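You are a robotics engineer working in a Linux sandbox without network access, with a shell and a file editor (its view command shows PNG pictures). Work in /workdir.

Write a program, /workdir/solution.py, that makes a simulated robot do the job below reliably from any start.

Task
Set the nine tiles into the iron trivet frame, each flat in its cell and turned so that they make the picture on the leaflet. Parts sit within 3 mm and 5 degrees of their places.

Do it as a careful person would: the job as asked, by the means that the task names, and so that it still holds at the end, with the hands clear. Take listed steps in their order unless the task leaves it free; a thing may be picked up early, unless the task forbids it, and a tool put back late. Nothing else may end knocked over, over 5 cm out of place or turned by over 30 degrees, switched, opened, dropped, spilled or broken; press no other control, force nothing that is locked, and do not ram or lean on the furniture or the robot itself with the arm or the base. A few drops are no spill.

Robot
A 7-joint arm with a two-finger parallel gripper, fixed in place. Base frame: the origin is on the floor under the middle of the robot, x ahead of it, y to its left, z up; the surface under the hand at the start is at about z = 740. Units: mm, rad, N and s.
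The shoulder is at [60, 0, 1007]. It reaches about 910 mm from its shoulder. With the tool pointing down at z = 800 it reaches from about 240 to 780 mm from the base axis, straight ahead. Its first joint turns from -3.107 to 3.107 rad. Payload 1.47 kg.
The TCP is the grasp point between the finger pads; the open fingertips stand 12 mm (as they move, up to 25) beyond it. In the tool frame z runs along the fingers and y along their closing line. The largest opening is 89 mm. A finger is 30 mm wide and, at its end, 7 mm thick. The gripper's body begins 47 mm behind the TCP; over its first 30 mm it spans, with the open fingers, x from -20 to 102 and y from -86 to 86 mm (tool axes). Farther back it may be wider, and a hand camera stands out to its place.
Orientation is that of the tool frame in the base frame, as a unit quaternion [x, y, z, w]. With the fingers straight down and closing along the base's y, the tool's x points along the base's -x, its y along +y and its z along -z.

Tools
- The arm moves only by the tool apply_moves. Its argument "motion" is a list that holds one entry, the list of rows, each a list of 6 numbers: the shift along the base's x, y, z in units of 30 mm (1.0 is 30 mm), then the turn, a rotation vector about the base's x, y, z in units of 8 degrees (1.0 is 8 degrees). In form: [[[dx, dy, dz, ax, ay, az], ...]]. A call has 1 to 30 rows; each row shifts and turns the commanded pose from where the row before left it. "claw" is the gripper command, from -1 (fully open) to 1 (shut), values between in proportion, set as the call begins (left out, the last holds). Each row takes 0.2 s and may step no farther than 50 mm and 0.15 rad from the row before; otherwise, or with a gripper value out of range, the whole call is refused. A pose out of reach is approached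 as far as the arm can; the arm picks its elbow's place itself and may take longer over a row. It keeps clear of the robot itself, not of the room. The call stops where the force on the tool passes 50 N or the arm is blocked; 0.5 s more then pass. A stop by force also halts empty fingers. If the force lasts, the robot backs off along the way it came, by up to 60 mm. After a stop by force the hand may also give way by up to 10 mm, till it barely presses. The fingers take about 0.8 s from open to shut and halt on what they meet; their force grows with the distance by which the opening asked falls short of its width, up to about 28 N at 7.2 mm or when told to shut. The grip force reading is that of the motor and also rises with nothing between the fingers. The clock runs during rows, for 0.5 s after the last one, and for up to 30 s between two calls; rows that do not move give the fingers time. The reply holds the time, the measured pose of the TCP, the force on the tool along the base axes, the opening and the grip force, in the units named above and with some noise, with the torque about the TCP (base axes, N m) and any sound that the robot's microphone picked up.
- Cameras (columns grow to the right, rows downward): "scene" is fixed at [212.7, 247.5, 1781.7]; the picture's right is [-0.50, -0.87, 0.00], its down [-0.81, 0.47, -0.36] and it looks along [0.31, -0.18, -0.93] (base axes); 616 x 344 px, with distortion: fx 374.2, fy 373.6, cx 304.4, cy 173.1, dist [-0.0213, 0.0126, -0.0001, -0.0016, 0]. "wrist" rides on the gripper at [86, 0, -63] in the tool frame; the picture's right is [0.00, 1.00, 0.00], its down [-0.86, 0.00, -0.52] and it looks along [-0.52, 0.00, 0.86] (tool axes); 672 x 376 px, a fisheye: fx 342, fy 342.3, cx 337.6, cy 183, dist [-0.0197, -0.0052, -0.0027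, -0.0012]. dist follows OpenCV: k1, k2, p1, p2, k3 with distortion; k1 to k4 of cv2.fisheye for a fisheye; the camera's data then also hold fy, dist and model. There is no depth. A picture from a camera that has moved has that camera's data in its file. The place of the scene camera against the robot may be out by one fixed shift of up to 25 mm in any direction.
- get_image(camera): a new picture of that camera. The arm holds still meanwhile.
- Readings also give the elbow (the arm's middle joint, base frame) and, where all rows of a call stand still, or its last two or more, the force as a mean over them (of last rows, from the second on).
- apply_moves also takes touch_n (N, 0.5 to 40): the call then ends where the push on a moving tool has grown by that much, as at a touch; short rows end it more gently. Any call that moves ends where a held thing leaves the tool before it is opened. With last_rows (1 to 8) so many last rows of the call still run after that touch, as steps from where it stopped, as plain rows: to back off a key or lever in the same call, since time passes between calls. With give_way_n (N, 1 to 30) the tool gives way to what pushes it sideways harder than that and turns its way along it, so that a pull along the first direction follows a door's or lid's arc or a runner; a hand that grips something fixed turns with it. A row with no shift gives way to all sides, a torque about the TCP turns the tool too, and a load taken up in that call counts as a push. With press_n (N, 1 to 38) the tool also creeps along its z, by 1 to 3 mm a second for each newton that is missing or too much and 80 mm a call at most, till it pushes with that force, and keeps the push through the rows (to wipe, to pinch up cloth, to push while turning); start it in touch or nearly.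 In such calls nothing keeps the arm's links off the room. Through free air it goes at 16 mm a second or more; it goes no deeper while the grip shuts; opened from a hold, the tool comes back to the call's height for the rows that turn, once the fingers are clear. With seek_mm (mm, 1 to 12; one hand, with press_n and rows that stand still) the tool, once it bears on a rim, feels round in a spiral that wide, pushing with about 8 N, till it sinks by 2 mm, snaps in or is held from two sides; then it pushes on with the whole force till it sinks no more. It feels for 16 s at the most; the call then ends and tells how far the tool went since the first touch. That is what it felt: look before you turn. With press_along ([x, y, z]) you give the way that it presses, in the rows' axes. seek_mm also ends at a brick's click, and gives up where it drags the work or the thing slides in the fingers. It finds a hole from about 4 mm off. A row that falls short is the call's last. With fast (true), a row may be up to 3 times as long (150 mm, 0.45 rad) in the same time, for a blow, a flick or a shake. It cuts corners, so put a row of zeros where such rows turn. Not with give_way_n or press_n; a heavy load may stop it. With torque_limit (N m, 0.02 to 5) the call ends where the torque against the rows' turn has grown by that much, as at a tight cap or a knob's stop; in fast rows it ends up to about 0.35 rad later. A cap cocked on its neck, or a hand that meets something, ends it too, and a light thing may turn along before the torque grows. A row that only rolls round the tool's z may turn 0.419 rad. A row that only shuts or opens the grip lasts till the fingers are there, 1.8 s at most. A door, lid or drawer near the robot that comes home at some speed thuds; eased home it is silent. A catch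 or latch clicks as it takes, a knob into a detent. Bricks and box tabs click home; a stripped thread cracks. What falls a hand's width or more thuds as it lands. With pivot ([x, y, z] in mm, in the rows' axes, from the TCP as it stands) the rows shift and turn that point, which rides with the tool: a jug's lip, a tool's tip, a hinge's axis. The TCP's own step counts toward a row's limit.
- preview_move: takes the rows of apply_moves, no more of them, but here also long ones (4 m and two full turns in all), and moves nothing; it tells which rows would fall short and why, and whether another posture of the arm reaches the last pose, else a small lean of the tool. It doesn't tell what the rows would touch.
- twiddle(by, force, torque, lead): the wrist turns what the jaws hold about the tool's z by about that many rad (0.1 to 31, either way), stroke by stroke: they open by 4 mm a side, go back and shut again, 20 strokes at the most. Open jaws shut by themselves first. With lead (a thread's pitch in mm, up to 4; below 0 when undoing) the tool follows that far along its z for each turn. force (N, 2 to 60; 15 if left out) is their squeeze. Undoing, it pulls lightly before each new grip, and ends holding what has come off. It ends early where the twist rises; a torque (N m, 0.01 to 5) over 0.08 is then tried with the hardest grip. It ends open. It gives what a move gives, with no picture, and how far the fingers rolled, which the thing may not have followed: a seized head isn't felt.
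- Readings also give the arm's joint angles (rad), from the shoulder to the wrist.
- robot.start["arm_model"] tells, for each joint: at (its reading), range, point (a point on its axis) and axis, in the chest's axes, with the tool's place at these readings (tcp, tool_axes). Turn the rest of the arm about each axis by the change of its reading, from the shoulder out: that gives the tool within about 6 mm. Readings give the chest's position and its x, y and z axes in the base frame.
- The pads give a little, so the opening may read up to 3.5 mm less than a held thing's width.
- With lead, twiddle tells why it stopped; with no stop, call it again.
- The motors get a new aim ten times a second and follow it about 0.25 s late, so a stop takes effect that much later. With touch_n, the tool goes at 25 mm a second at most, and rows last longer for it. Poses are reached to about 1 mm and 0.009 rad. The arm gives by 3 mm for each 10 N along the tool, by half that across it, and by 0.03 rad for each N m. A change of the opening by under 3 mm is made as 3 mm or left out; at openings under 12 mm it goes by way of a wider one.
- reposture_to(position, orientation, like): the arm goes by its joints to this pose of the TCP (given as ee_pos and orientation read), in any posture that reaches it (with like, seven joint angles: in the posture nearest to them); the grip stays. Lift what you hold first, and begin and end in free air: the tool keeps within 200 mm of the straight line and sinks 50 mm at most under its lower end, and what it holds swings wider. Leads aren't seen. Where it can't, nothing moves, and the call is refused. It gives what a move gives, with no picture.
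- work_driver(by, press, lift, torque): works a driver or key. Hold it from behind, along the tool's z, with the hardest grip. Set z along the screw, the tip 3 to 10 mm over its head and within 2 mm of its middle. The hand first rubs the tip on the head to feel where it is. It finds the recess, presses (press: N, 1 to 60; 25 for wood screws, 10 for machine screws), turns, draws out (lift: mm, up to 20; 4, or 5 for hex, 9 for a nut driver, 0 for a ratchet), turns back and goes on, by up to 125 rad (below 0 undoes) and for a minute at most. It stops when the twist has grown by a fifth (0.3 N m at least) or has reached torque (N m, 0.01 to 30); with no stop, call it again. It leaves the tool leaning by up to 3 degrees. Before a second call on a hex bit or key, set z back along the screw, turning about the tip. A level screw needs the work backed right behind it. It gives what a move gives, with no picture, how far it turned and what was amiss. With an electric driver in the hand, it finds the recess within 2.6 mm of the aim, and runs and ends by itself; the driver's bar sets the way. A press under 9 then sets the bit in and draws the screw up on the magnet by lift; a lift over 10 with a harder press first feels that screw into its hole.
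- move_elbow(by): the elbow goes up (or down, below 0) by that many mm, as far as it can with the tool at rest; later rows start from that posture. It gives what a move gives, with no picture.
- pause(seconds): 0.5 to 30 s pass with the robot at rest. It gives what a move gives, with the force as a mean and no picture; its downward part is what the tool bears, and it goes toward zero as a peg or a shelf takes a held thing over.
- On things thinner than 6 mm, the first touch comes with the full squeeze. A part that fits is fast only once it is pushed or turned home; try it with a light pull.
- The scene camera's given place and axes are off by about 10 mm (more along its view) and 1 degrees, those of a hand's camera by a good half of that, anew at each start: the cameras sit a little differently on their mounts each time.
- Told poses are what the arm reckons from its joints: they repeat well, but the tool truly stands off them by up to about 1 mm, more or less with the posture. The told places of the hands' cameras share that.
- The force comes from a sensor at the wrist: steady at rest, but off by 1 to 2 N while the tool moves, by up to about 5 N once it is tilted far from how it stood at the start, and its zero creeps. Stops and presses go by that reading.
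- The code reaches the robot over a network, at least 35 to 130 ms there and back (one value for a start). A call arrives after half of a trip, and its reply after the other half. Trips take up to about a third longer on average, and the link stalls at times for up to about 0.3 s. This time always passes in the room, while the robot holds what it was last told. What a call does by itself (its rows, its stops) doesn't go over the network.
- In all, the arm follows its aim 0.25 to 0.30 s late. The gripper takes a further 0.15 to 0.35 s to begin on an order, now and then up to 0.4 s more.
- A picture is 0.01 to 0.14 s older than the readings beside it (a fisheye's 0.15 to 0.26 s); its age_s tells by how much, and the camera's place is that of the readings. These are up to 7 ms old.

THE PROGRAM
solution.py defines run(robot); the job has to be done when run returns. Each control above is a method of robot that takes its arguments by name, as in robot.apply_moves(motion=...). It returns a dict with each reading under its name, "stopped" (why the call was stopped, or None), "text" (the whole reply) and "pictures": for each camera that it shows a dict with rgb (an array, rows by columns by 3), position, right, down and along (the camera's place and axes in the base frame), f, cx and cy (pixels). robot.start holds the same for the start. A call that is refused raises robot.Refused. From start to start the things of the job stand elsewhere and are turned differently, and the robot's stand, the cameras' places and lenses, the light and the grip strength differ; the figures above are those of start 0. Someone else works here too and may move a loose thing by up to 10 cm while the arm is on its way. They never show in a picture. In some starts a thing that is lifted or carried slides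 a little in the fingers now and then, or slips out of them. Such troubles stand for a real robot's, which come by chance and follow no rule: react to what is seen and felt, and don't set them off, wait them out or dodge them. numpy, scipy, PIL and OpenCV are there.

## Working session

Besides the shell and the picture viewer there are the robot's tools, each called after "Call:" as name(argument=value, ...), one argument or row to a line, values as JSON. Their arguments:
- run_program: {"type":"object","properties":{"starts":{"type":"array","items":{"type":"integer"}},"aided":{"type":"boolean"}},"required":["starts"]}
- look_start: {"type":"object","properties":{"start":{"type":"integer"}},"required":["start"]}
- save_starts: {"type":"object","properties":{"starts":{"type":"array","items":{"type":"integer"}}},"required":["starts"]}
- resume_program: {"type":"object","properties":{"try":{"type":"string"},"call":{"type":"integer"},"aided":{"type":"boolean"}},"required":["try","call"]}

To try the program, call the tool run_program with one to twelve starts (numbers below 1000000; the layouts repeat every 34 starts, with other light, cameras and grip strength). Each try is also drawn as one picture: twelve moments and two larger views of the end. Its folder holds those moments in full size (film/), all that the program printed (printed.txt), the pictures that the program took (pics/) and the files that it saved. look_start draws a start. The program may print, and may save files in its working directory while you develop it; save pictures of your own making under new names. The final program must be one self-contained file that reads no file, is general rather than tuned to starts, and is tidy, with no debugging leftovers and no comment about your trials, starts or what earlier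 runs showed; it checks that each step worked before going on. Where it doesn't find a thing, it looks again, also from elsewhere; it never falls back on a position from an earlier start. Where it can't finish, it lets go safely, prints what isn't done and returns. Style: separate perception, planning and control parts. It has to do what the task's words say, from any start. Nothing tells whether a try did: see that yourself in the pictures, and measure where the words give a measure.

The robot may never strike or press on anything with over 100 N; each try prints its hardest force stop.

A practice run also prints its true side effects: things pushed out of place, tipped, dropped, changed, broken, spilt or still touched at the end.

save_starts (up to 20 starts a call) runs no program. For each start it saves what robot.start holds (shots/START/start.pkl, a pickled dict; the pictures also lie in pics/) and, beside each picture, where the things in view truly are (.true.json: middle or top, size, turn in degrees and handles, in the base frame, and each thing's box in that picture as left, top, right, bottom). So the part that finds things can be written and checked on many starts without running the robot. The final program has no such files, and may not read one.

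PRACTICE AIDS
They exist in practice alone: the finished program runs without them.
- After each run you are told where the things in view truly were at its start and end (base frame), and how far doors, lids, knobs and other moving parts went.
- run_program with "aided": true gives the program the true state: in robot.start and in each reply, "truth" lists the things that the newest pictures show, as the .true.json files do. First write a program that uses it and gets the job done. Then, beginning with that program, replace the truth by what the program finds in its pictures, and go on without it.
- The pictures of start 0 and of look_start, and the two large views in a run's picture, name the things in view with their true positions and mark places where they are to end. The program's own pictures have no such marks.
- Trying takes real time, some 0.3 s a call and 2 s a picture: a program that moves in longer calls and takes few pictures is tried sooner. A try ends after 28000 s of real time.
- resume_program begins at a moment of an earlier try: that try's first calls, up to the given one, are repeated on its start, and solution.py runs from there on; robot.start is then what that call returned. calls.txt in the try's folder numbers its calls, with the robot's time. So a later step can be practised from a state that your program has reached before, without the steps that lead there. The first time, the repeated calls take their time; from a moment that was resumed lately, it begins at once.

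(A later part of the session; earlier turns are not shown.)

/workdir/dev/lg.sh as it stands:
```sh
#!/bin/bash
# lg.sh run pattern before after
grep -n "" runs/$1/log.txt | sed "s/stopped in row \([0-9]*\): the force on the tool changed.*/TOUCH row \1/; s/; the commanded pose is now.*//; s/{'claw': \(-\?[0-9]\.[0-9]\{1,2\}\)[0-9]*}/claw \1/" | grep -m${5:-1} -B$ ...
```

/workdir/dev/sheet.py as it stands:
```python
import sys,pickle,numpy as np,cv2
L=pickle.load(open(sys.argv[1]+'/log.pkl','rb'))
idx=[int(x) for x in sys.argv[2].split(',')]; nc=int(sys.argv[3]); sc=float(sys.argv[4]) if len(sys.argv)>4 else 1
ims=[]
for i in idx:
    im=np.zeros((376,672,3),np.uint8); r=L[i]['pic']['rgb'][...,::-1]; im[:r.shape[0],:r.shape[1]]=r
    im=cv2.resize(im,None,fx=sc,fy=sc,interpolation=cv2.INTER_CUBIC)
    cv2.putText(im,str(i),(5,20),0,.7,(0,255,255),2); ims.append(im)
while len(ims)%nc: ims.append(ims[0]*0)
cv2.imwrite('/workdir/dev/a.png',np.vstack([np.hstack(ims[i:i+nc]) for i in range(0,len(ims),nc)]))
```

Call:
run_program(
  starts=[2,3,7,8,9,10],
)

```text
start 2: the program ran to its end; ended at 328 s after 151 calls; force stops 0; side effects: none; picture: runs/010_start2/film.png
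truly, at the start (base frame, mm): sunflower tile middle [460.0, 252.0, 745.0], turned -75.0 degrees; petal tile middle [514.0, -369.0, 745.0], turned -65.0 degrees; petal tile middle [602.0, 91.0, 745.0], turned 32.0 degrees; petal tile middle [532.0, -251.0, 745.0], turned -98.0 degrees; petal tile middle [615.0, 260.0, 745.0], turned 74.0 degrees; leaf tile middle [400.0, 117.0, 745.0], turned -6.0 degrees; leaf tile middle [635.0, -285.0, 745.0], turned -90.0 degrees; leaf tile middle [474.0, -487.0, 745.0], turned 116.0 degrees; leaf tile middle [631.0, -396.0, 745.0], turned 122.0 degrees; iron trivet frame middle [555.0, -100.0, 751.0], turned -90.0 degrees
truly, at the end (base frame, mm): sunflower tile middle [555.0, -101.0, 763.0], turned -90.0 degrees; petal tile middle [555.0, -155.0, 763.0], turned -180.0 degrees; petal tile middle [556.0, -45.0, 763.0], turned 0.0 degrees; petal tile middle [610.0, -101.0, 763.0], turned -90.0 degrees; petal tile middle [500.0, -100.0, 763.0], turned 90.0 degrees; leaf tile middle [499.0, -46.0, 763.0], turned 0.0 degrees; leaf tile middle [610.0, -45.0, 763.0], turned -90.0 degrees; leaf tile middle [500.0, -155.0, 763.0], turned 91.0 degrees; leaf tile middle [611.0, -155.0, 763.0], turned 180.0 degrees; iron trivet frame middle [555.0, -100.0, 751.0], turned -90.0 degrees; leaflet middle [808.0, -117.0, 873.0], turned -85.0 degrees
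Setback: the fingers missed the tile
All nine tiles lie in their cells.

start 3: the program ran to its end; ended at 393 s after 179 calls; force stops 0; side effects: none; picture: runs/010_start3/film.png
truly, at the start (base frame, mm): sunflower tile middle [581.0, 311.0, 745.0], turned 115.0 degrees; petal tile middle [601.0, -209.0, 745.0], turned -22.0 degrees; petal tile middle [595.0, 165.0, 745.0], turned 138.0 degrees; petal tile middle [453.0, -234.0, 745.0], turned -15.0 degrees; petal tile middle [786.0, 169.0, 745.0], turned 160.0 degrees; leaf tile middle [683.0, 229.0, 745.0], turned -153.0 degrees; leaf tile middle [484.0, -44.0, 745.0], turned -162.0 degrees; leaf tile middle [597.0, -462.0, 745.0], turned -32.0 degrees; leaf tile middle [684.0, -222.0, 745.0], turned 55.0 degrees; iron trivet frame middle [655.0, 0.0, 751.0], turned -90.0 degrees
truly, at the end (base frame, mm): sunflower tile middle [656.0, 0.0, 763.0], turned 90.0 degrees; petal tile middle [655.0, 55.0, 763.0], turned 0.0 degrees; petal tile middle [601.0, 0.0, 763.0], turned 90.0 degrees; petal tile middle [654.0, -55.0, 763.0], turned 180.0 degrees; petal tile middle [710.0, -1.0, 763.0], turned -90.0 degrees; leaf tile middle [710.0, 55.0, 763.0], turned -90.0 degrees; leaf tile middle [600.0, -55.0, 763.0], turned 90.0 degrees; leaf tile middle [600.0, 56.0, 763.0], turned 0.0 degrees; leaf tile middle [711.0, -55.0, 763.0], turned 180.0 degrees; iron trivet frame middle [655.0, 0.0, 751.0], turned -90.0 degrees
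Setback: the fingers missed the tile
Setback: stopped in row 4: the held thing left the tool; the commanded pose is now the measured one
Setback: stopped in row 8: the held thing left the tool; the commanded pose is now the measured one
Setback: stopped in row 9: the held thing left the tool; the commanded pose is now the measured one
All nine tiles lie in their cells.

start 7: the program ran to its end; ended at 372 s after 191 calls; force stops 0; side effects: none; picture: runs/010_start7/film.png
truly, at the start (base frame, mm): sunflower tile middle [678.0, 213.0, 745.0], turned 133.0 degrees; petal tile middle [481.0, -248.0, 745.0], turned -47.0 degrees; petal tile middle [516.0, 143.0, 745.0], turned -43.0 degrees; petal tile middle [522.0, -113.0, 745.0], turned 148.0 degrees; petal tile middle [573.0, 238.0, 745.0], turned 171.0 degrees; leaf tile middle [792.0, 202.0, 745.0], turned 140.0 degrees; leaf tile middle [748.0, -204.0, 745.0], turned 38.0 degrees; leaf tile middle [785.0, -405.0, 745.0], turned -68.0 degrees; leaf tile middle [516.0, -399.0, 745.0], turned -82.0 degrees
truly, at the end (base frame, mm): sunflower tile middle [706.0, -1.0, 763.0], turned 90.0 degrees; petal tile middle [760.0, 0.0, 763.0], turned -90.0 degrees; petal tile middle [706.0, 55.0, 763.0], turned 0.0 degrees; petal tile middle [705.0, -56.0, 763.0], turned 180.0 degrees; petal tile middle [650.0, 0.0, 763.0], turned 90.0 degrees; leaf tile middle [760.0, 55.0, 763.0], turned -91.0 degrees; leaf tile middle [649.0, -55.0, 763.0], turned 90.0 degrees; leaf tile middle [649.0, 55.0, 763.0], turned 0.0 degrees; leaf tile middle [761.0, -56.0, 763.0], turned 180.0 degrees; iron trivet frame middle [705.0, 0.0, 751.0], turned -90.0 degrees
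Setback: there is no clear way
Setback: there is no clear way
Setback: there is no clear way
Setback: there is no clear way
Setback: there is no clear way
Setback: there is no clear way
Setback: there is no clear way
Setback: there is no clear way
Setback: there is no clear way
Setback: there is no clear way
Setback: there is no clear way
Setback: there is no clear way
Setback: there is no clear way
Setback: there is no clear way
Setback: there is no clear way
Setback: there is no clear way
Setback: there is no clear way
Setback: there is no clear way
Setback: there is no clear way
Setback: there is no clear way
All nine tiles lie in their cells.

start 8: the program ran to its end; ended at 310 s after 149 calls; force stops 0; side effects: none; picture: runs/010_start8/film.png
truly, at the start (base frame, mm): sunflower tile middle [436.0, 390.0, 745.0], turned 29.0 degrees; petal tile middle [638.0, -133.0, 745.0], turned 62.0 degrees; petal tile middle [599.0, 227.0, 745.0], turned -162.0 degrees; petal tile middle [454.0, -235.0, 745.0], turned 19.0 degrees; petal tile middle [381.0, 198.0, 745.0], turned -127.0 degrees; leaf tile middle [497.0, 303.0, 745.0], turned 56.0 degrees; leaf tile middle [399.0, -101.0, 745.0], turned 8.0 degrees; leaf tile middle [660.0, -237.0, 745.0], turned -1.0 degrees; leaf tile middle [481.0, -340.0, 745.0], turned 23.0 degrees; iron trivet frame middle [555.0, 50.0, 751.0], turned -90.0 degrees
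truly, at the end (base frame, mm): sunflower tile middle [556.0, 50.0, 763.0], turned 0.0 degrees; petal tile middle [500.0, 50.0, 763.0], turned 90.0 degrees; petal tile middle [611.0, 50.0, 763.0], turned -90.0 degrees; petal tile middle [556.0, 104.0, 763.0], turned 0.0 degrees; petal tile middle [555.0, -5.0, 763.0], turned 180.0 degrees; leaf tile middle [500.0, 105.0, 763.0], turned -1.0 degrees; leaf tile middle [500.0, -6.0, 763.0], turned 90.0 degrees; leaf tile middle [610.0, -6.0, 763.0], turned 180.0 degrees; leaf tile middle [610.0, 105.0, 763.0], turned -90.0 degrees; iron trivet frame middle [555.0, 50.0, 751.0], turned -90.0 degrees
Setback: stopped in row 4: the held thing left the tool; the commanded pose is now the measured one
Setback: stopped in row 18: the held thing left the tool; the commanded pose is now the measured one
All nine tiles lie in their cells.

start 9: the program ran to its end; ended at 383 s after 180 calls; force stops 0; side effects: none; picture: runs/010_start9/film.png
truly, at the start (base frame, mm): sunflower tile middle [565.0, 287.0, 745.0], turned -79.0 degrees; petal tile middle [444.0, -161.0, 745.0], turned -166.0 degrees; petal tile middle [314.0, 117.0, 745.0], turned -87.0 degrees; petal tile middle [625.0, -302.0, 745.0], turned -30.0 degrees; petal tile middle [606.0, 123.0, 745.0], turned 112.0 degrees; leaf tile middle [693.0, 158.0, 745.0], turned -37.0 degrees; leaf tile middle [387.0, -407.0, 745.0], turned -52.0 degrees; leaf tile middle [627.0, -455.0, 745.0], turned -171.0 degrees; leaf tile middle [436.0, -260.0, 745.0], turned 56.0 degrees
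truly, at the end (base frame, mm): sunflower tile middle [605.0, -51.0, 763.0], turned -90.0 degrees; petal tile middle [606.0, -105.0, 763.0], turned -180.0 degrees; petal tile middle [604.0, 5.0, 763.0], turned 0.0 degrees; petal tile middle [660.0, -50.0, 763.0], turned -90.0 degrees; petal tile middle [550.0, -51.0, 763.0], turned 90.0 degrees; leaf tile middle [660.0, 5.0, 763.0], turned -90.0 degrees; leaf tile middle [550.0, 5.0, 763.0], turned -1.0 degrees; leaf tile middle [660.0, -105.0, 763.0], turned -179.0 degrees; leaf tile middle [550.0, -105.0, 763.0], turned 90.0 degrees; iron trivet frame middle [605.0, -50.0, 751.0], turned -90.0 degrees
Setback: stopped in row 12: the held thing left the tool; the commanded pose is now the measured one
Setback: a petal tile isn't where it was
Setback: a leaf tile isn't where it was
Setback: stopped in row 4: the held thing left the tool; the commanded pose is now the measured one
Setback: the fingers missed the tile
All nine tiles lie in their cells.

start 10: the program ran to its end; ended at 295 s after 133 calls; force stops 0; side effects: none; picture: runs/010_start10/film.png
truly, at the start (base frame, mm): sunflower tile middle [589.0, 41.0, 745.0], turned -92.0 degrees; petal tile middle [499.0, -46.0, 745.0], turned -167.0 degrees; petal tile middle [735.0, 139.0, 745.0], turned -126.0 degrees; petal tile middle [362.0, -365.0, 745.0], turned 52.0 degrees; petal tile middle [722.0, 50.0, 745.0], turned -173.0 degrees; leaf tile middle [490.0, 59.0, 745.0], turned 79.0 degrees; leaf tile middle [602.0, -463.0, 745.0], turned 64.0 degrees; leaf tile middle [495.0, -414.0, 745.0], turned 51.0 degrees; leaf tile middle [464.0, -535.0, 745.0], turned 69.0 degrees
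truly, at the end (base frame, mm): sunflower tile middle [555.0, -201.0, 763.0], turned -90.0 degrees; petal tile middle [555.0, -255.0, 763.0], turned 180.0 degrees; petal tile middle [610.0, -200.0, 763.0], turned -90.0 degrees; petal tile middle [500.0, -200.0, 763.0], turned 90.0 degrees; petal tile middle [556.0, -146.0, 763.0], turned 0.0 degrees; leaf tile middle [499.0, -145.0, 763.0], turned 0.0 degrees; leaf tile middle [610.0, -145.0, 763.0], turned -91.0 degrees; leaf tile middle [500.0, -256.0, 763.0], turned 89.0 degrees; leaf tile middle [611.0, -255.0, 763.0], turned 180.0 degrees; iron trivet frame middle [555.0, -200.0, 751.0], turned -90.0 degrees
All nine tiles lie in their cells.
```

```bash
cd /workdir && grep -E "^(PLAN|TROUBLE|SURVEY|  CHECK|  face|  down)" runs/010_start7/log.txt | cut -c1-170 | sed -n 1,80p | grep -v -E "CHECK.*True|down at"; W=200 dev/lg.sh 010_start7 "no clear way" 8 4 1
```

```text
SURVEY frame [705.2  -1.6 763. ] 0.3 0.0 leaflet [895.6  -3.8 740. ] 4.0 0.0 9 [('petal', '[516.2 139.8 751. ] 47.0 0.0', 0.98), ('petal', '[ 479.5 -250.5  751. ] 42.6 0.
PLAN sunflower [678.1 210.8 751. ] 43.3 0.0 hold [ 0.   0.  18.7] 0.0 0.0 (0, 0) cost 0.8 
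PLAN petal [ 520.1 -114.8  751. ] -121.7 0.0 hold [ 0.   0.  18.7] 0.0 0.0 (0, -1) cost 0.7 
PLAN petal [516.2 139.8 751. ] 47.0 0.0 hold [ 0.   0.  18.7] 0.0 0.0 (0, 1) cost 0.8 
PLAN petal [572.8 235.3 751. ] -99.2 0.0 hold [ 0.   0.  18.7] 180.0 0.0 (-1, 0) cost 1.1 
PLAN petal [ 479.5 -250.5  751. ] 42.6 0.0 hold [ 0.   0.  18.7] 0.0 0.0 (1, 0) cost 1.4 
PLAN leaf [ 748.2 -205.5  751. ] 128.3 0.0 hold [ 0.   0.  18.7] -90.0 0.0 (-1, -1) cost 3.6 
PLAN leaf [ 515.2 -404.   751. ] 8.7 0.0 hold [ 0.   0.  18.7] 0.0 0.0 (1, -1) cost 3.7 
PLAN leaf [790.  200.8 751. ] -130.1 0.0 hold [-0.  -1.8 19.6] 90.0 35.0 None cost 10.5 
PLAN leaf [665.9 308.7 751. ] -62.8 0.0 hold [ 0.   0.  18.7] 0.0 0.0 (1, 1) cost 3.1 
PLAN leaf [ 785.9 -408.2  751. ] 23.1 0.0 hold [ 0.   5.8 19. ] -90.0 45.0 None cost 11.9 
TROUBLE there is no clear way
TROUBLE there is no clear way
TROUBLE there is no clear way
TROUBLE there is no clear way
TROUBLE there is no clear way
TROUBLE there is no clear way
TROUBLE there is no clear way
TROUBLE there is no clear way
TROUBLE there is no clear way
TROUBLE there is no clear way
TROUBLE there is no clear way
TROUBLE there is no clear way
TROUBLE there is no clear way
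TROUBLE there is no clear way
TROUBLE there is no clear way
TROUBLE there is no clear way
TROUBLE there is no clear way
TROUBLE there is no clear way
TROUBLE there is no clear way
TROUBLE there is no clear way
PLAN leaf [ 515.2 -506.1  751. ] 42.4 0.0 hold [ 0.   0.  18.7] 0.0 0.0 (-1, 1) cost 4.1 
  CHECK (-1, 0) 0.19 [ 39.6  42.4 -91.4] 16.0 29.0 False
189:   move 20 claw -0.35 to [ 783.6 -402.8  815. ] -66.9 45.0 err [-1.   0.  -1.3] [-0.  -0.1 -0.2] q [-0.09  1.36 -0.81  0.83  0.22  0.56  0.91] o 60.1 F [-1.2, 0.7, 1.4] t 271.7 
190:  picture 37
191:  seen [('leaf', '[ 785.2 -405.7  751.4] 22.8 2.9', 0.99)]
192:   move 11 {'touch_n': 3.0} to [ 783.  -400.3  770. ] -67.2 45.0 err [-0.6  0.6 -0.2] [ 0.  -0.2 -0.4] q [-0.11  1.46 -0.81  0.77  0.21  0.55  0.98] o 60.1 F [-1.2, 0.1, 1.5] t 275.6 
193:   move 2 claw 1.0 to [ 782.8 -400.2  770. ] -67.2 45.0 err [-0.4  0.5  0. ] [-0.1 -0.3 -0.3] q [-0.11  1.46 -0.81  0.77  0.21  0.55  0.98] o 50.2 F [-1.4, 0.3, 1.4] t 277.9 
194:   move 4 {} to [ 782.7 -400.   815. ] -67.2 45.0 err [-1.3  0.  -1.1] [ 0.1 -0.1 -0.5] q [-0.08  1.36 -0.81  0.85  0.21  0.57  0.93] o 50.2 F [-1.3, 0.3, 0.7] t 279.4 
195:  picture 38
196:  held 0.96 [ 0.5 -1.   0.7] 0.3 0.2 tilt [0.03 0.23 0.28]
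197:TROUBLE there is no clear way
198:   move 3 {} to [ 762.4 -400.   827. ] -67.2 45.0 err [-0.2  0.5  0.2] [-0.1 -0.3 -0.3] q [ 0.01  1.26 -0.84  1.06  0.26  0.48  0.86] o 50.2 F [-1.1, 0.1, 0.9] t 281.1 
199:  picture 39
200:  held 0.96 [-0.3  0.3 -0.4] -0.1 0.4 tilt [ 0.36 -0.06 -0.14]
201:TROUBLE there is no clear way
```

```bash
cd /workdir && W=250 dev/lg.sh 010_start9 "isn't where\|missed" 5 5 3; echo; W=250 dev/lg.sh 010_start3 "missed" 6 5 3
```

```text
116:  seen [('petal', '[661.  -50.2 769.2] 0.8 0.1', 1.0), ('petal', '[ 606.7 -105.4  769.4] -89.3 0.1', 0.99), ('sunflower', '[606.  -51.1 769.1] 0.4 0.2', 0.99), ('petal', '[551.3 -51.8 768.8] -179.4 0.1', 0.98), ('petal', '[528.   30.5 774.4] 62.7
117:PLAN petal [528.   30.5 774.4] 62.7 2.6 hold [ 0.   0.  18.7] 0.0 0.0 (0, 1) cost 0.4 
118:   move 6 claw -0.35 to [528.   29.6 818.1] 62.7 2.6 err [-0.4 -0.4  0. ] [0.2 0.1 0.1] q [ 0.48  0.25 -0.44  2.23  0.24  0.7  -1.23] o 59.9 F [-0.2, 0.2, 0.3] t 169.4 
119:  picture 25
120:  seen []
121:TROUBLE a petal tile isn't where it was
122:   move 2 claw -0.35 to [527.9  29.5 818.1] 62.7 2.6 err [-0.2 -0.3  0.1] [ 0.2 -0.   0.1] q [ 0.48  0.25 -0.44  2.23  0.24  0.7  -1.23] o 59.9 F [-0.3, 0.3, 0.2] t 171.0 
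123:   move 2 {} to [507.8  29.4 823. ] 62.7 2.6 err [-0.   0.2 -0.1] [ 0.2 -0.   0.1] q [ 0.5   0.18 -0.45  2.31  0.2   0.68 -1.2 ] o 59.9 F [-0.1, 0.3, 0.1] t 172.1 
124:   move 6 claw -1.0 to [527.9  29.5 910. ] 62.7 2.6 err [-0.1 -0.3  0. ] [ 0.2 -0.   0.1] q [ 0.5   0.07 -0.46  2.14  0.1   0.94 -1.12] o 88.8 F [-0.3, 0.5, 0.1] t 173.9 
125:  picture 26
126:  seen [('petal', '[661.3 -50.4 768.8] 0.7 0.3', 1.0), ('sunflower', '[606.  -51.  769.1] 0.5 0.1', 0.99), ('petal', '[551.4 -51.7 768.8] -179.4 0.3', 0.99), ('petal', '[528.2  30.7 775.2] 63.0 3.6', 0.86)]
--
145:  CHECK (0, 1) 0.99 [-0.  -0.1 -0.1] -0.1 0.2 True
146:PLAN leaf [695.7 157.  751. ] 53.2 0.0 hold [ 0.   0.  18.7] 0.0 0.0 (1, 1) cost 2.7 
147:   move 26 claw -0.35 to [695.7 157.  814.7] 53.2 0.0 err [0.1 0.4 0.3] [ 0.2 -0.1 -0.3] q [ 0.3   0.8  -0.08  1.33  0.07  1.02 -0.72] o 59.9 F [-0.5, 0.2, 0.4] t 205.5 
148:  picture 30
149:  seen []
150:TROUBLE a leaf tile isn't where it was
151:   move 2 claw -0.35 to [695.7 157.1 814.8] 53.2 0.0 err [0.1 0.3 0.2] [ 0.2 -0.1 -0.3] q [ 0.3   0.8  -0.08  1.33  0.07  1.02 -0.72] o 59.9 F [-0.4, 0.2, 0.3] t 206.9 
152:   move 2 {} to [675.8 157.2 821.6] 53.2 0.0 err [0.5 0.2 0.4] [ 0.2 -0.3 -0.3] q [ 0.3   0.71 -0.08  1.45  0.06  0.98 -0.71] o 59.9 F [-0.2, -0.1, 0.1] t 207.9 
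153:   move 6 claw -1.0 to [695.7 157.1 910. ] 53.2 0.0 err [-0.   0.6 -0.1] [ 0.2 -0.3 -0.3] q [ 0.29  0.7  -0.07  1.21  0.05  1.23 -0.71] o 88.8 F [-0.5, 0.3, 0.3] t 209.8 
154:  picture 31
155:  seen [('leaf', '[693.8 157.  750.8] 53.0 1.3', 0.99), ('petal', '[607.    3.4 769.4] 90.3 0.1', 0.99)]
--
238:   move 17 claw -0.35 to [ 540.6 -481.5  814.7] 45.1 0.0 err [-0.  -1.5  0.8] [ 0.4 -0.1 -0.5] q [-0.73  0.92 -0.11  1.11  0.1   1.12 -1.61] o 59.9 F [0.0, 0.2, 0.4] t 327.8 
239:  picture 45
240:  seen [('leaf', '[ 540.4 -481.7  750.6] -44.7 0.1', 0.89)]
241:   move 11 {'touch_n': 3.0} to [ 540.4 -481.7  769.7] 45.3 0.0 err [-0.2 -0.7  0.1] [ 0.4 -0.1 -0.1] q [-0.73  0.98 -0.1   1.14  0.1   1.03 -1.62] o 59.9 F [-0.2, 0.4, 0.6] t 331.7 
242:   move 2 claw 1.0 to [ 540.4 -481.8  769.7] 45.3 0.0 err [-0.3 -0.5  0.1] [ 0.4 -0.1 -0.1] q [-0.73  0.98 -0.1   1.14  0.1   1.03 -1.62] o 0.0 F [0.0, 0.4, 0.7] t 333.6 
243:TROUBLE the fingers missed the tile
244:   move 2 claw -0.35 to [ 540.3 -482.   769.7] 45.3 0.0 err [-0.2 -0.4  0.1] [ 0.4 -0.1 -0.2] q [-0.73  0.98 -0.1   1.14  0.1   1.03 -1.62] o 59.9 F [0.1, 0.3, 0.6] t 335.4 
245:   move 6 {} to [ 520.2 -482.1  821.6] 45.3 0.0 err [-0.3  0.2  0.1] [ 0.4 -0.1 -0.1] q [-0.74  0.84 -0.1   1.23  0.09  1.08 -1.64] o 59.9 F [-0.2, 0.6, 0.9] t 337.4 
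246:   move 6 claw -1.0 to [ 540.3 -482.   910. ] 45.3 0.0 err [-0.3  0.2 -0.2] [ 0.4 -0.1 -0.1] q [-0.74  0.85 -0.1   0.96  0.08  1.34 -1.61] o 88.8 F [-0.1, 0.4, 0.7] t 339.3 
247:  picture 46
248:  seen [('leaf', '[ 567.7 -428.3  750.3] -44.8 2.1', 0.99)]

85:PLAN petal [ 453.3 -232.9  751. ] 74.3 0.0 hold [ 0.   0.  18.7] 0.0 0.0 (0, -1) cost 1.4 
86:   move 14 claw -0.35 to [ 453.3 -232.9  814.7] 74.3 0.0 err [ 0.8 -0.4 -0.3] [ 0.1 -0.1  0.2] q [-0.25  0.21 -0.28  2.28  0.1   0.66 -1.91] o 60.0 F [0.8, 0.2, 0.2] t 127.4 
87:  picture 20
88:  seen [('petal', '[ 452.5 -236.4  751. ] 74.1 0.4', 0.98)]
89:   move 11 {'touch_n': 3.0} to [ 452.5 -236.4  769.7] 74.1 0.0 err [ 0.1 -0.  -0.1] [ 0.2 -0.  -0. ] q [-0.28  0.32 -0.26  2.29  0.16  0.55 -1.95] o 60.0 F [0.8, 0.5, 0.0] t 131.4 
90:   move 2 claw 1.0 to [ 452.6 -236.4  769.7] 74.1 0.0 err [-0.1 -0.  -0.2] [ 0.2 -0.  -0. ] q [-0.28  0.32 -0.26  2.29  0.16  0.55 -1.95] o 0.0 F [0.6, 0.4, 0.0] t 133.5 
91:TROUBLE the fingers missed the tile
92:   move 2 claw -0.35 to [ 452.5 -236.4  769.6] 74.1 0.0 err [-0.  -0.  -0.1] [ 0.2 -0.  -0. ] q [-0.28  0.32 -0.26  2.29  0.16  0.55 -1.95] o 60.3 F [0.7, 0.3, 0.0] t 135.4 
93:   move 6 {} to [ 432.5 -236.4  821.6] 74.1 0.0 err [-0.   0.2 -0.1] [ 0.1 -0.1 -0. ] q [-0.27  0.14 -0.29  2.34  0.07  0.67 -1.91] o 60.3 F [0.3, 0.1, 0.3] t 137.3 
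94:   move 6 claw -1.0 to [ 452.5 -236.4  910. ] 74.1 0.0 err [-0.2  0.1 -0.4] [ 0.2 -0.  -0. ] q [-0.26  0.03 -0.29  2.18  0.01  0.93 -1.84] o 88.5 F [0.1, 0.1, -0.3] t 139.2 
95:  picture 21
96:  seen [('petal', '[ 495.6 -325.2  750.4] 76.1 0.2', 1.0)]
```

```bash
cd /workdir && python dev/sheet.py runs/010_start9 25,30,26,45 2 1.1; W=200 dev/lg.sh 010_start7 "no clear way" 0 6 20 | grep -v -E "picture|held|--" | tail -50
```

```text
197:TROUBLE there is no clear way
198:   move 3 {} to [ 762.4 -400.   827. ] -67.2 45.0 err [-0.2  0.5  0.2] [-0.1 -0.3 -0.3] q [ 0.01  1.26 -0.84  1.06  0.26  0.48  0.86] o 50.2 F [-1.1, 0.1, 0.9] t 281.1 
201:TROUBLE there is no clear way
202:   move 2 {} to [ 742.3 -399.9  827. ] -67.2 45.0 err [0.3 0.3 0.4] [-0.1 -0.3 -0.3] q [ 0.06  1.2  -0.84  1.22  0.27  0.4   0.83] o 50.2 F [-1.3, 0.1, 0.9] t 282.8 
205:TROUBLE there is no clear way
206:   move 2 {} to [ 722.4 -399.8  827.1] -67.2 45.0 err [-0.1  0.4 -0. ] [-0.  -0.1 -0.5] q [ 0.1   1.15 -0.84  1.35  0.27  0.34  0.81] o 50.2 F [-1.5, 0.3, 0.9] t 284.4 
209:TROUBLE there is no clear way
210:   move 2 {} to [ 702.4 -399.7  827.1] -67.2 45.0 err [ 0.3  0.1 -0.9] [-0.  -0.1 -0.5] q [ 0.13  1.1  -0.84  1.46  0.27  0.27  0.78] o 50.2 F [-1.3, -0.3, 0.9] t 286.0 
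213:TROUBLE there is no clear way
214:   move 2 {} to [ 682.5 -399.7  827. ] -67.2 45.0 err [-0.3  0.1 -0.1] [-0.  -0.1 -0.5] q [ 0.15  1.05 -0.84  1.57  0.27  0.21  0.76] o 50.2 F [-0.8, 0.0, 0.8] t 287.6 
217:TROUBLE there is no clear way
218:   move 2 {} to [ 662.4 -399.7  827. ] -67.2 45.0 err [ 0.8  0.4 -0.2] [ 0.  -0.2 -0.5] q [ 0.17  1.01 -0.84  1.66  0.27  0.16  0.74] o 50.2 F [-1.2, 0.5, 0.7] t 289.9 
221:TROUBLE there is no clear way
222:   move 2 {} to [ 642.6 -399.6  827. ] -67.2 45.0 err [-0.5 -0.4  0.1] [-0.1 -0.3 -0.3] q [ 0.18  0.96 -0.84  1.76  0.27  0.11  0.72] o 50.2 F [-1.3, 0.3, 1.1] t 292.2 
225:TROUBLE there is no clear way
226:   move 2 {} to [ 622.5 -399.7  827. ] -67.2 45.0 err [-0.3 -0.2 -0.4] [-0.1 -0.1 -0.4] q [ 0.2   0.92 -0.84  1.84  0.27  0.06  0.7 ] o 50.2 F [-1.1, -0.1, 0.6] t 293.9 
229:TROUBLE there is no clear way
230:   move 2 {} to [ 602.4 -399.7  827. ] -67.2 45.0 err [-0.  -0.1  0.1] [-0.1 -0.1 -0.4] q [ 0.21  0.88 -0.84  1.92  0.26  0.01  0.68] o 50.2 F [-1.4, 0.2, 1.4] t 295.5 
233:TROUBLE there is no clear way
234:   move 2 {} to [ 582.4 -399.8  827. ] -67.2 45.0 err [ 0.5  0.7 -0.5] [ 0.1 -0.2 -0.3] q [ 0.21  0.84 -0.84  2.    0.26 -0.04  0.66] o 50.2 F [-1.2, 0.6, 1.1] t 296.9 
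237:TROUBLE there is no clear way
238:   move 2 {} to [ 562.5 -399.6  827. ] -67.2 45.0 err [ 0.2 -0.1 -0.3] [ 0.1 -0.2 -0.3] q [ 0.21  0.8  -0.84  2.07  0.26 -0.09  0.64] o 50.2 F [-1.6, 0.5, 0.8] t 298.7 
241:TROUBLE there is no clear way
242:   move 2 {} to [ 542.6 -399.6  827. ] -67.2 45.0 err [0.6 0.  0.2] [ 0.1 -0.2 -0.3] q [ 0.21  0.76 -0.84  2.14  0.25 -0.13  0.62] o 50.2 F [-1.2, 0.2, 1.2] t 300.4 
245:TROUBLE there is no clear way
246:   move 2 {} to [ 522.7 -399.6  827. ] -67.2 45.0 err [-0.   0.4  0.3] [ 0.1 -0.2 -0.3] q [ 0.21  0.72 -0.84  2.21  0.24 -0.18  0.6 ] o 50.2 F [-1.1, 0.0, 1.0] t 302.2 
249:TROUBLE there is no clear way
250:   move 2 {} to [ 502.7 -399.5  827.1] -67.2 45.0 err [ 0.3  0.1 -0.2] [-0.  -0.2 -0.3] q [ 0.2   0.68 -0.84  2.27  0.23 -0.22  0.58] o 50.2 F [-0.9, 0.7, 1.0] t 304.1 
253:TROUBLE there is no clear way
254:   move 2 {} to [ 482.8 -399.5  827.1] -67.2 45.0 err [-0.3 -0.4  0.2] [-0.  -0.1 -0.5] q [ 0.19  0.65 -0.84  2.33  0.22 -0.27  0.56] o 50.2 F [-0.7, 0.0, 0.9] t 306.0 
257:TROUBLE there is no clear way
258:   move 2 {} to [ 462.7 -399.6  827.1] -67.2 45.0 err [-0.1  0.4 -0.6] [ 0.1 -0.3 -0.4] q [ 0.18  0.61 -0.84  2.39  0.2  -0.31  0.55] o 50.2 F [-1.2, 0.4, 1.1] t 307.9 
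261:TROUBLE there is no clear way
262:   move 2 {} to [ 442.7 -399.5  827. ] -67.2 45.0 err [0.2 0.3 0.4] [ 0.  -0.1 -0.3] q [ 0.16  0.57 -0.85  2.45  0.18 -0.35  0.52] o 50.2 F [-1.2, 0.3, 1.0] t 309.7 
265:TROUBLE there is no clear way
266:   move 2 {} to [ 422.7 -399.4  827.1] -67.2 45.0 err [-0.2 -0.4  0. ] [-0.1 -0.1 -0.4] q [ 0.13  0.54 -0.85  2.5   0.16 -0.4   0.51] o 50.2 F [-1.1, 0.6, 0.7] t 311.7 
269:TROUBLE there is no clear way
270:   move 2 {} to [ 402.7 -399.5  827.1] -67.2 45.0 err [-0.1 -0.6 -0.2] [-0.1 -0.1 -0.4] q [ 0.11  0.51 -0.85  2.55  0.13 -0.44  0.49] o 50.2 F [-1.6, 0.3, 1.1] t 313.6 
273:TROUBLE there is no clear way
274:   move 2 {} to [ 382.7 -399.7  827. ] -67.2 45.0 err [-0.3 -0.3  0.1] [-0.1 -0.3 -0.3] q [ 0.08  0.47 -0.86  2.61  0.1  -0.48  0.48] o 50.2 F [-1.1, 0.3, 1.0] t 315.4 
277:   move 8 {} to [ 510.4 -500.4  814.6] -48.0 45.1 err [ 0.3 -0.1 -0.4] [ 0.2 -0.2 -0.3] q [-0.69  0.69 -0.29  1.96 -0.58 -0.35  0.64] o 50.2 F [-1.6, 0.4, 1.1] t 318.3 
278:   move 21 {'touch_n': 3.0} to [ 510.4 -500.4  765.6] -48.0 45.1 err [-0.  -0.4  4.3] [ 0.2 -0.1 -0.2] q [-0.64  0.82 -0.34  1.93 -0.5  -0.43  0.62] o 50.2 F [-0.8, 0.3, 1.9] t 323.6 TOUCH row 21
279:   move 2 claw -0.35 to [ 510.4 -500.4  769.9] -48.0 45.1 err [-0.1 -0.4  0. ] [ 0.2 -0.1 -0.2] q [-0.64  0.82 -0.34  1.93 -0.5  -0.43  0.62] o 60.1 F [-1.0, 0.4, 1.3] t 325.3 
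```

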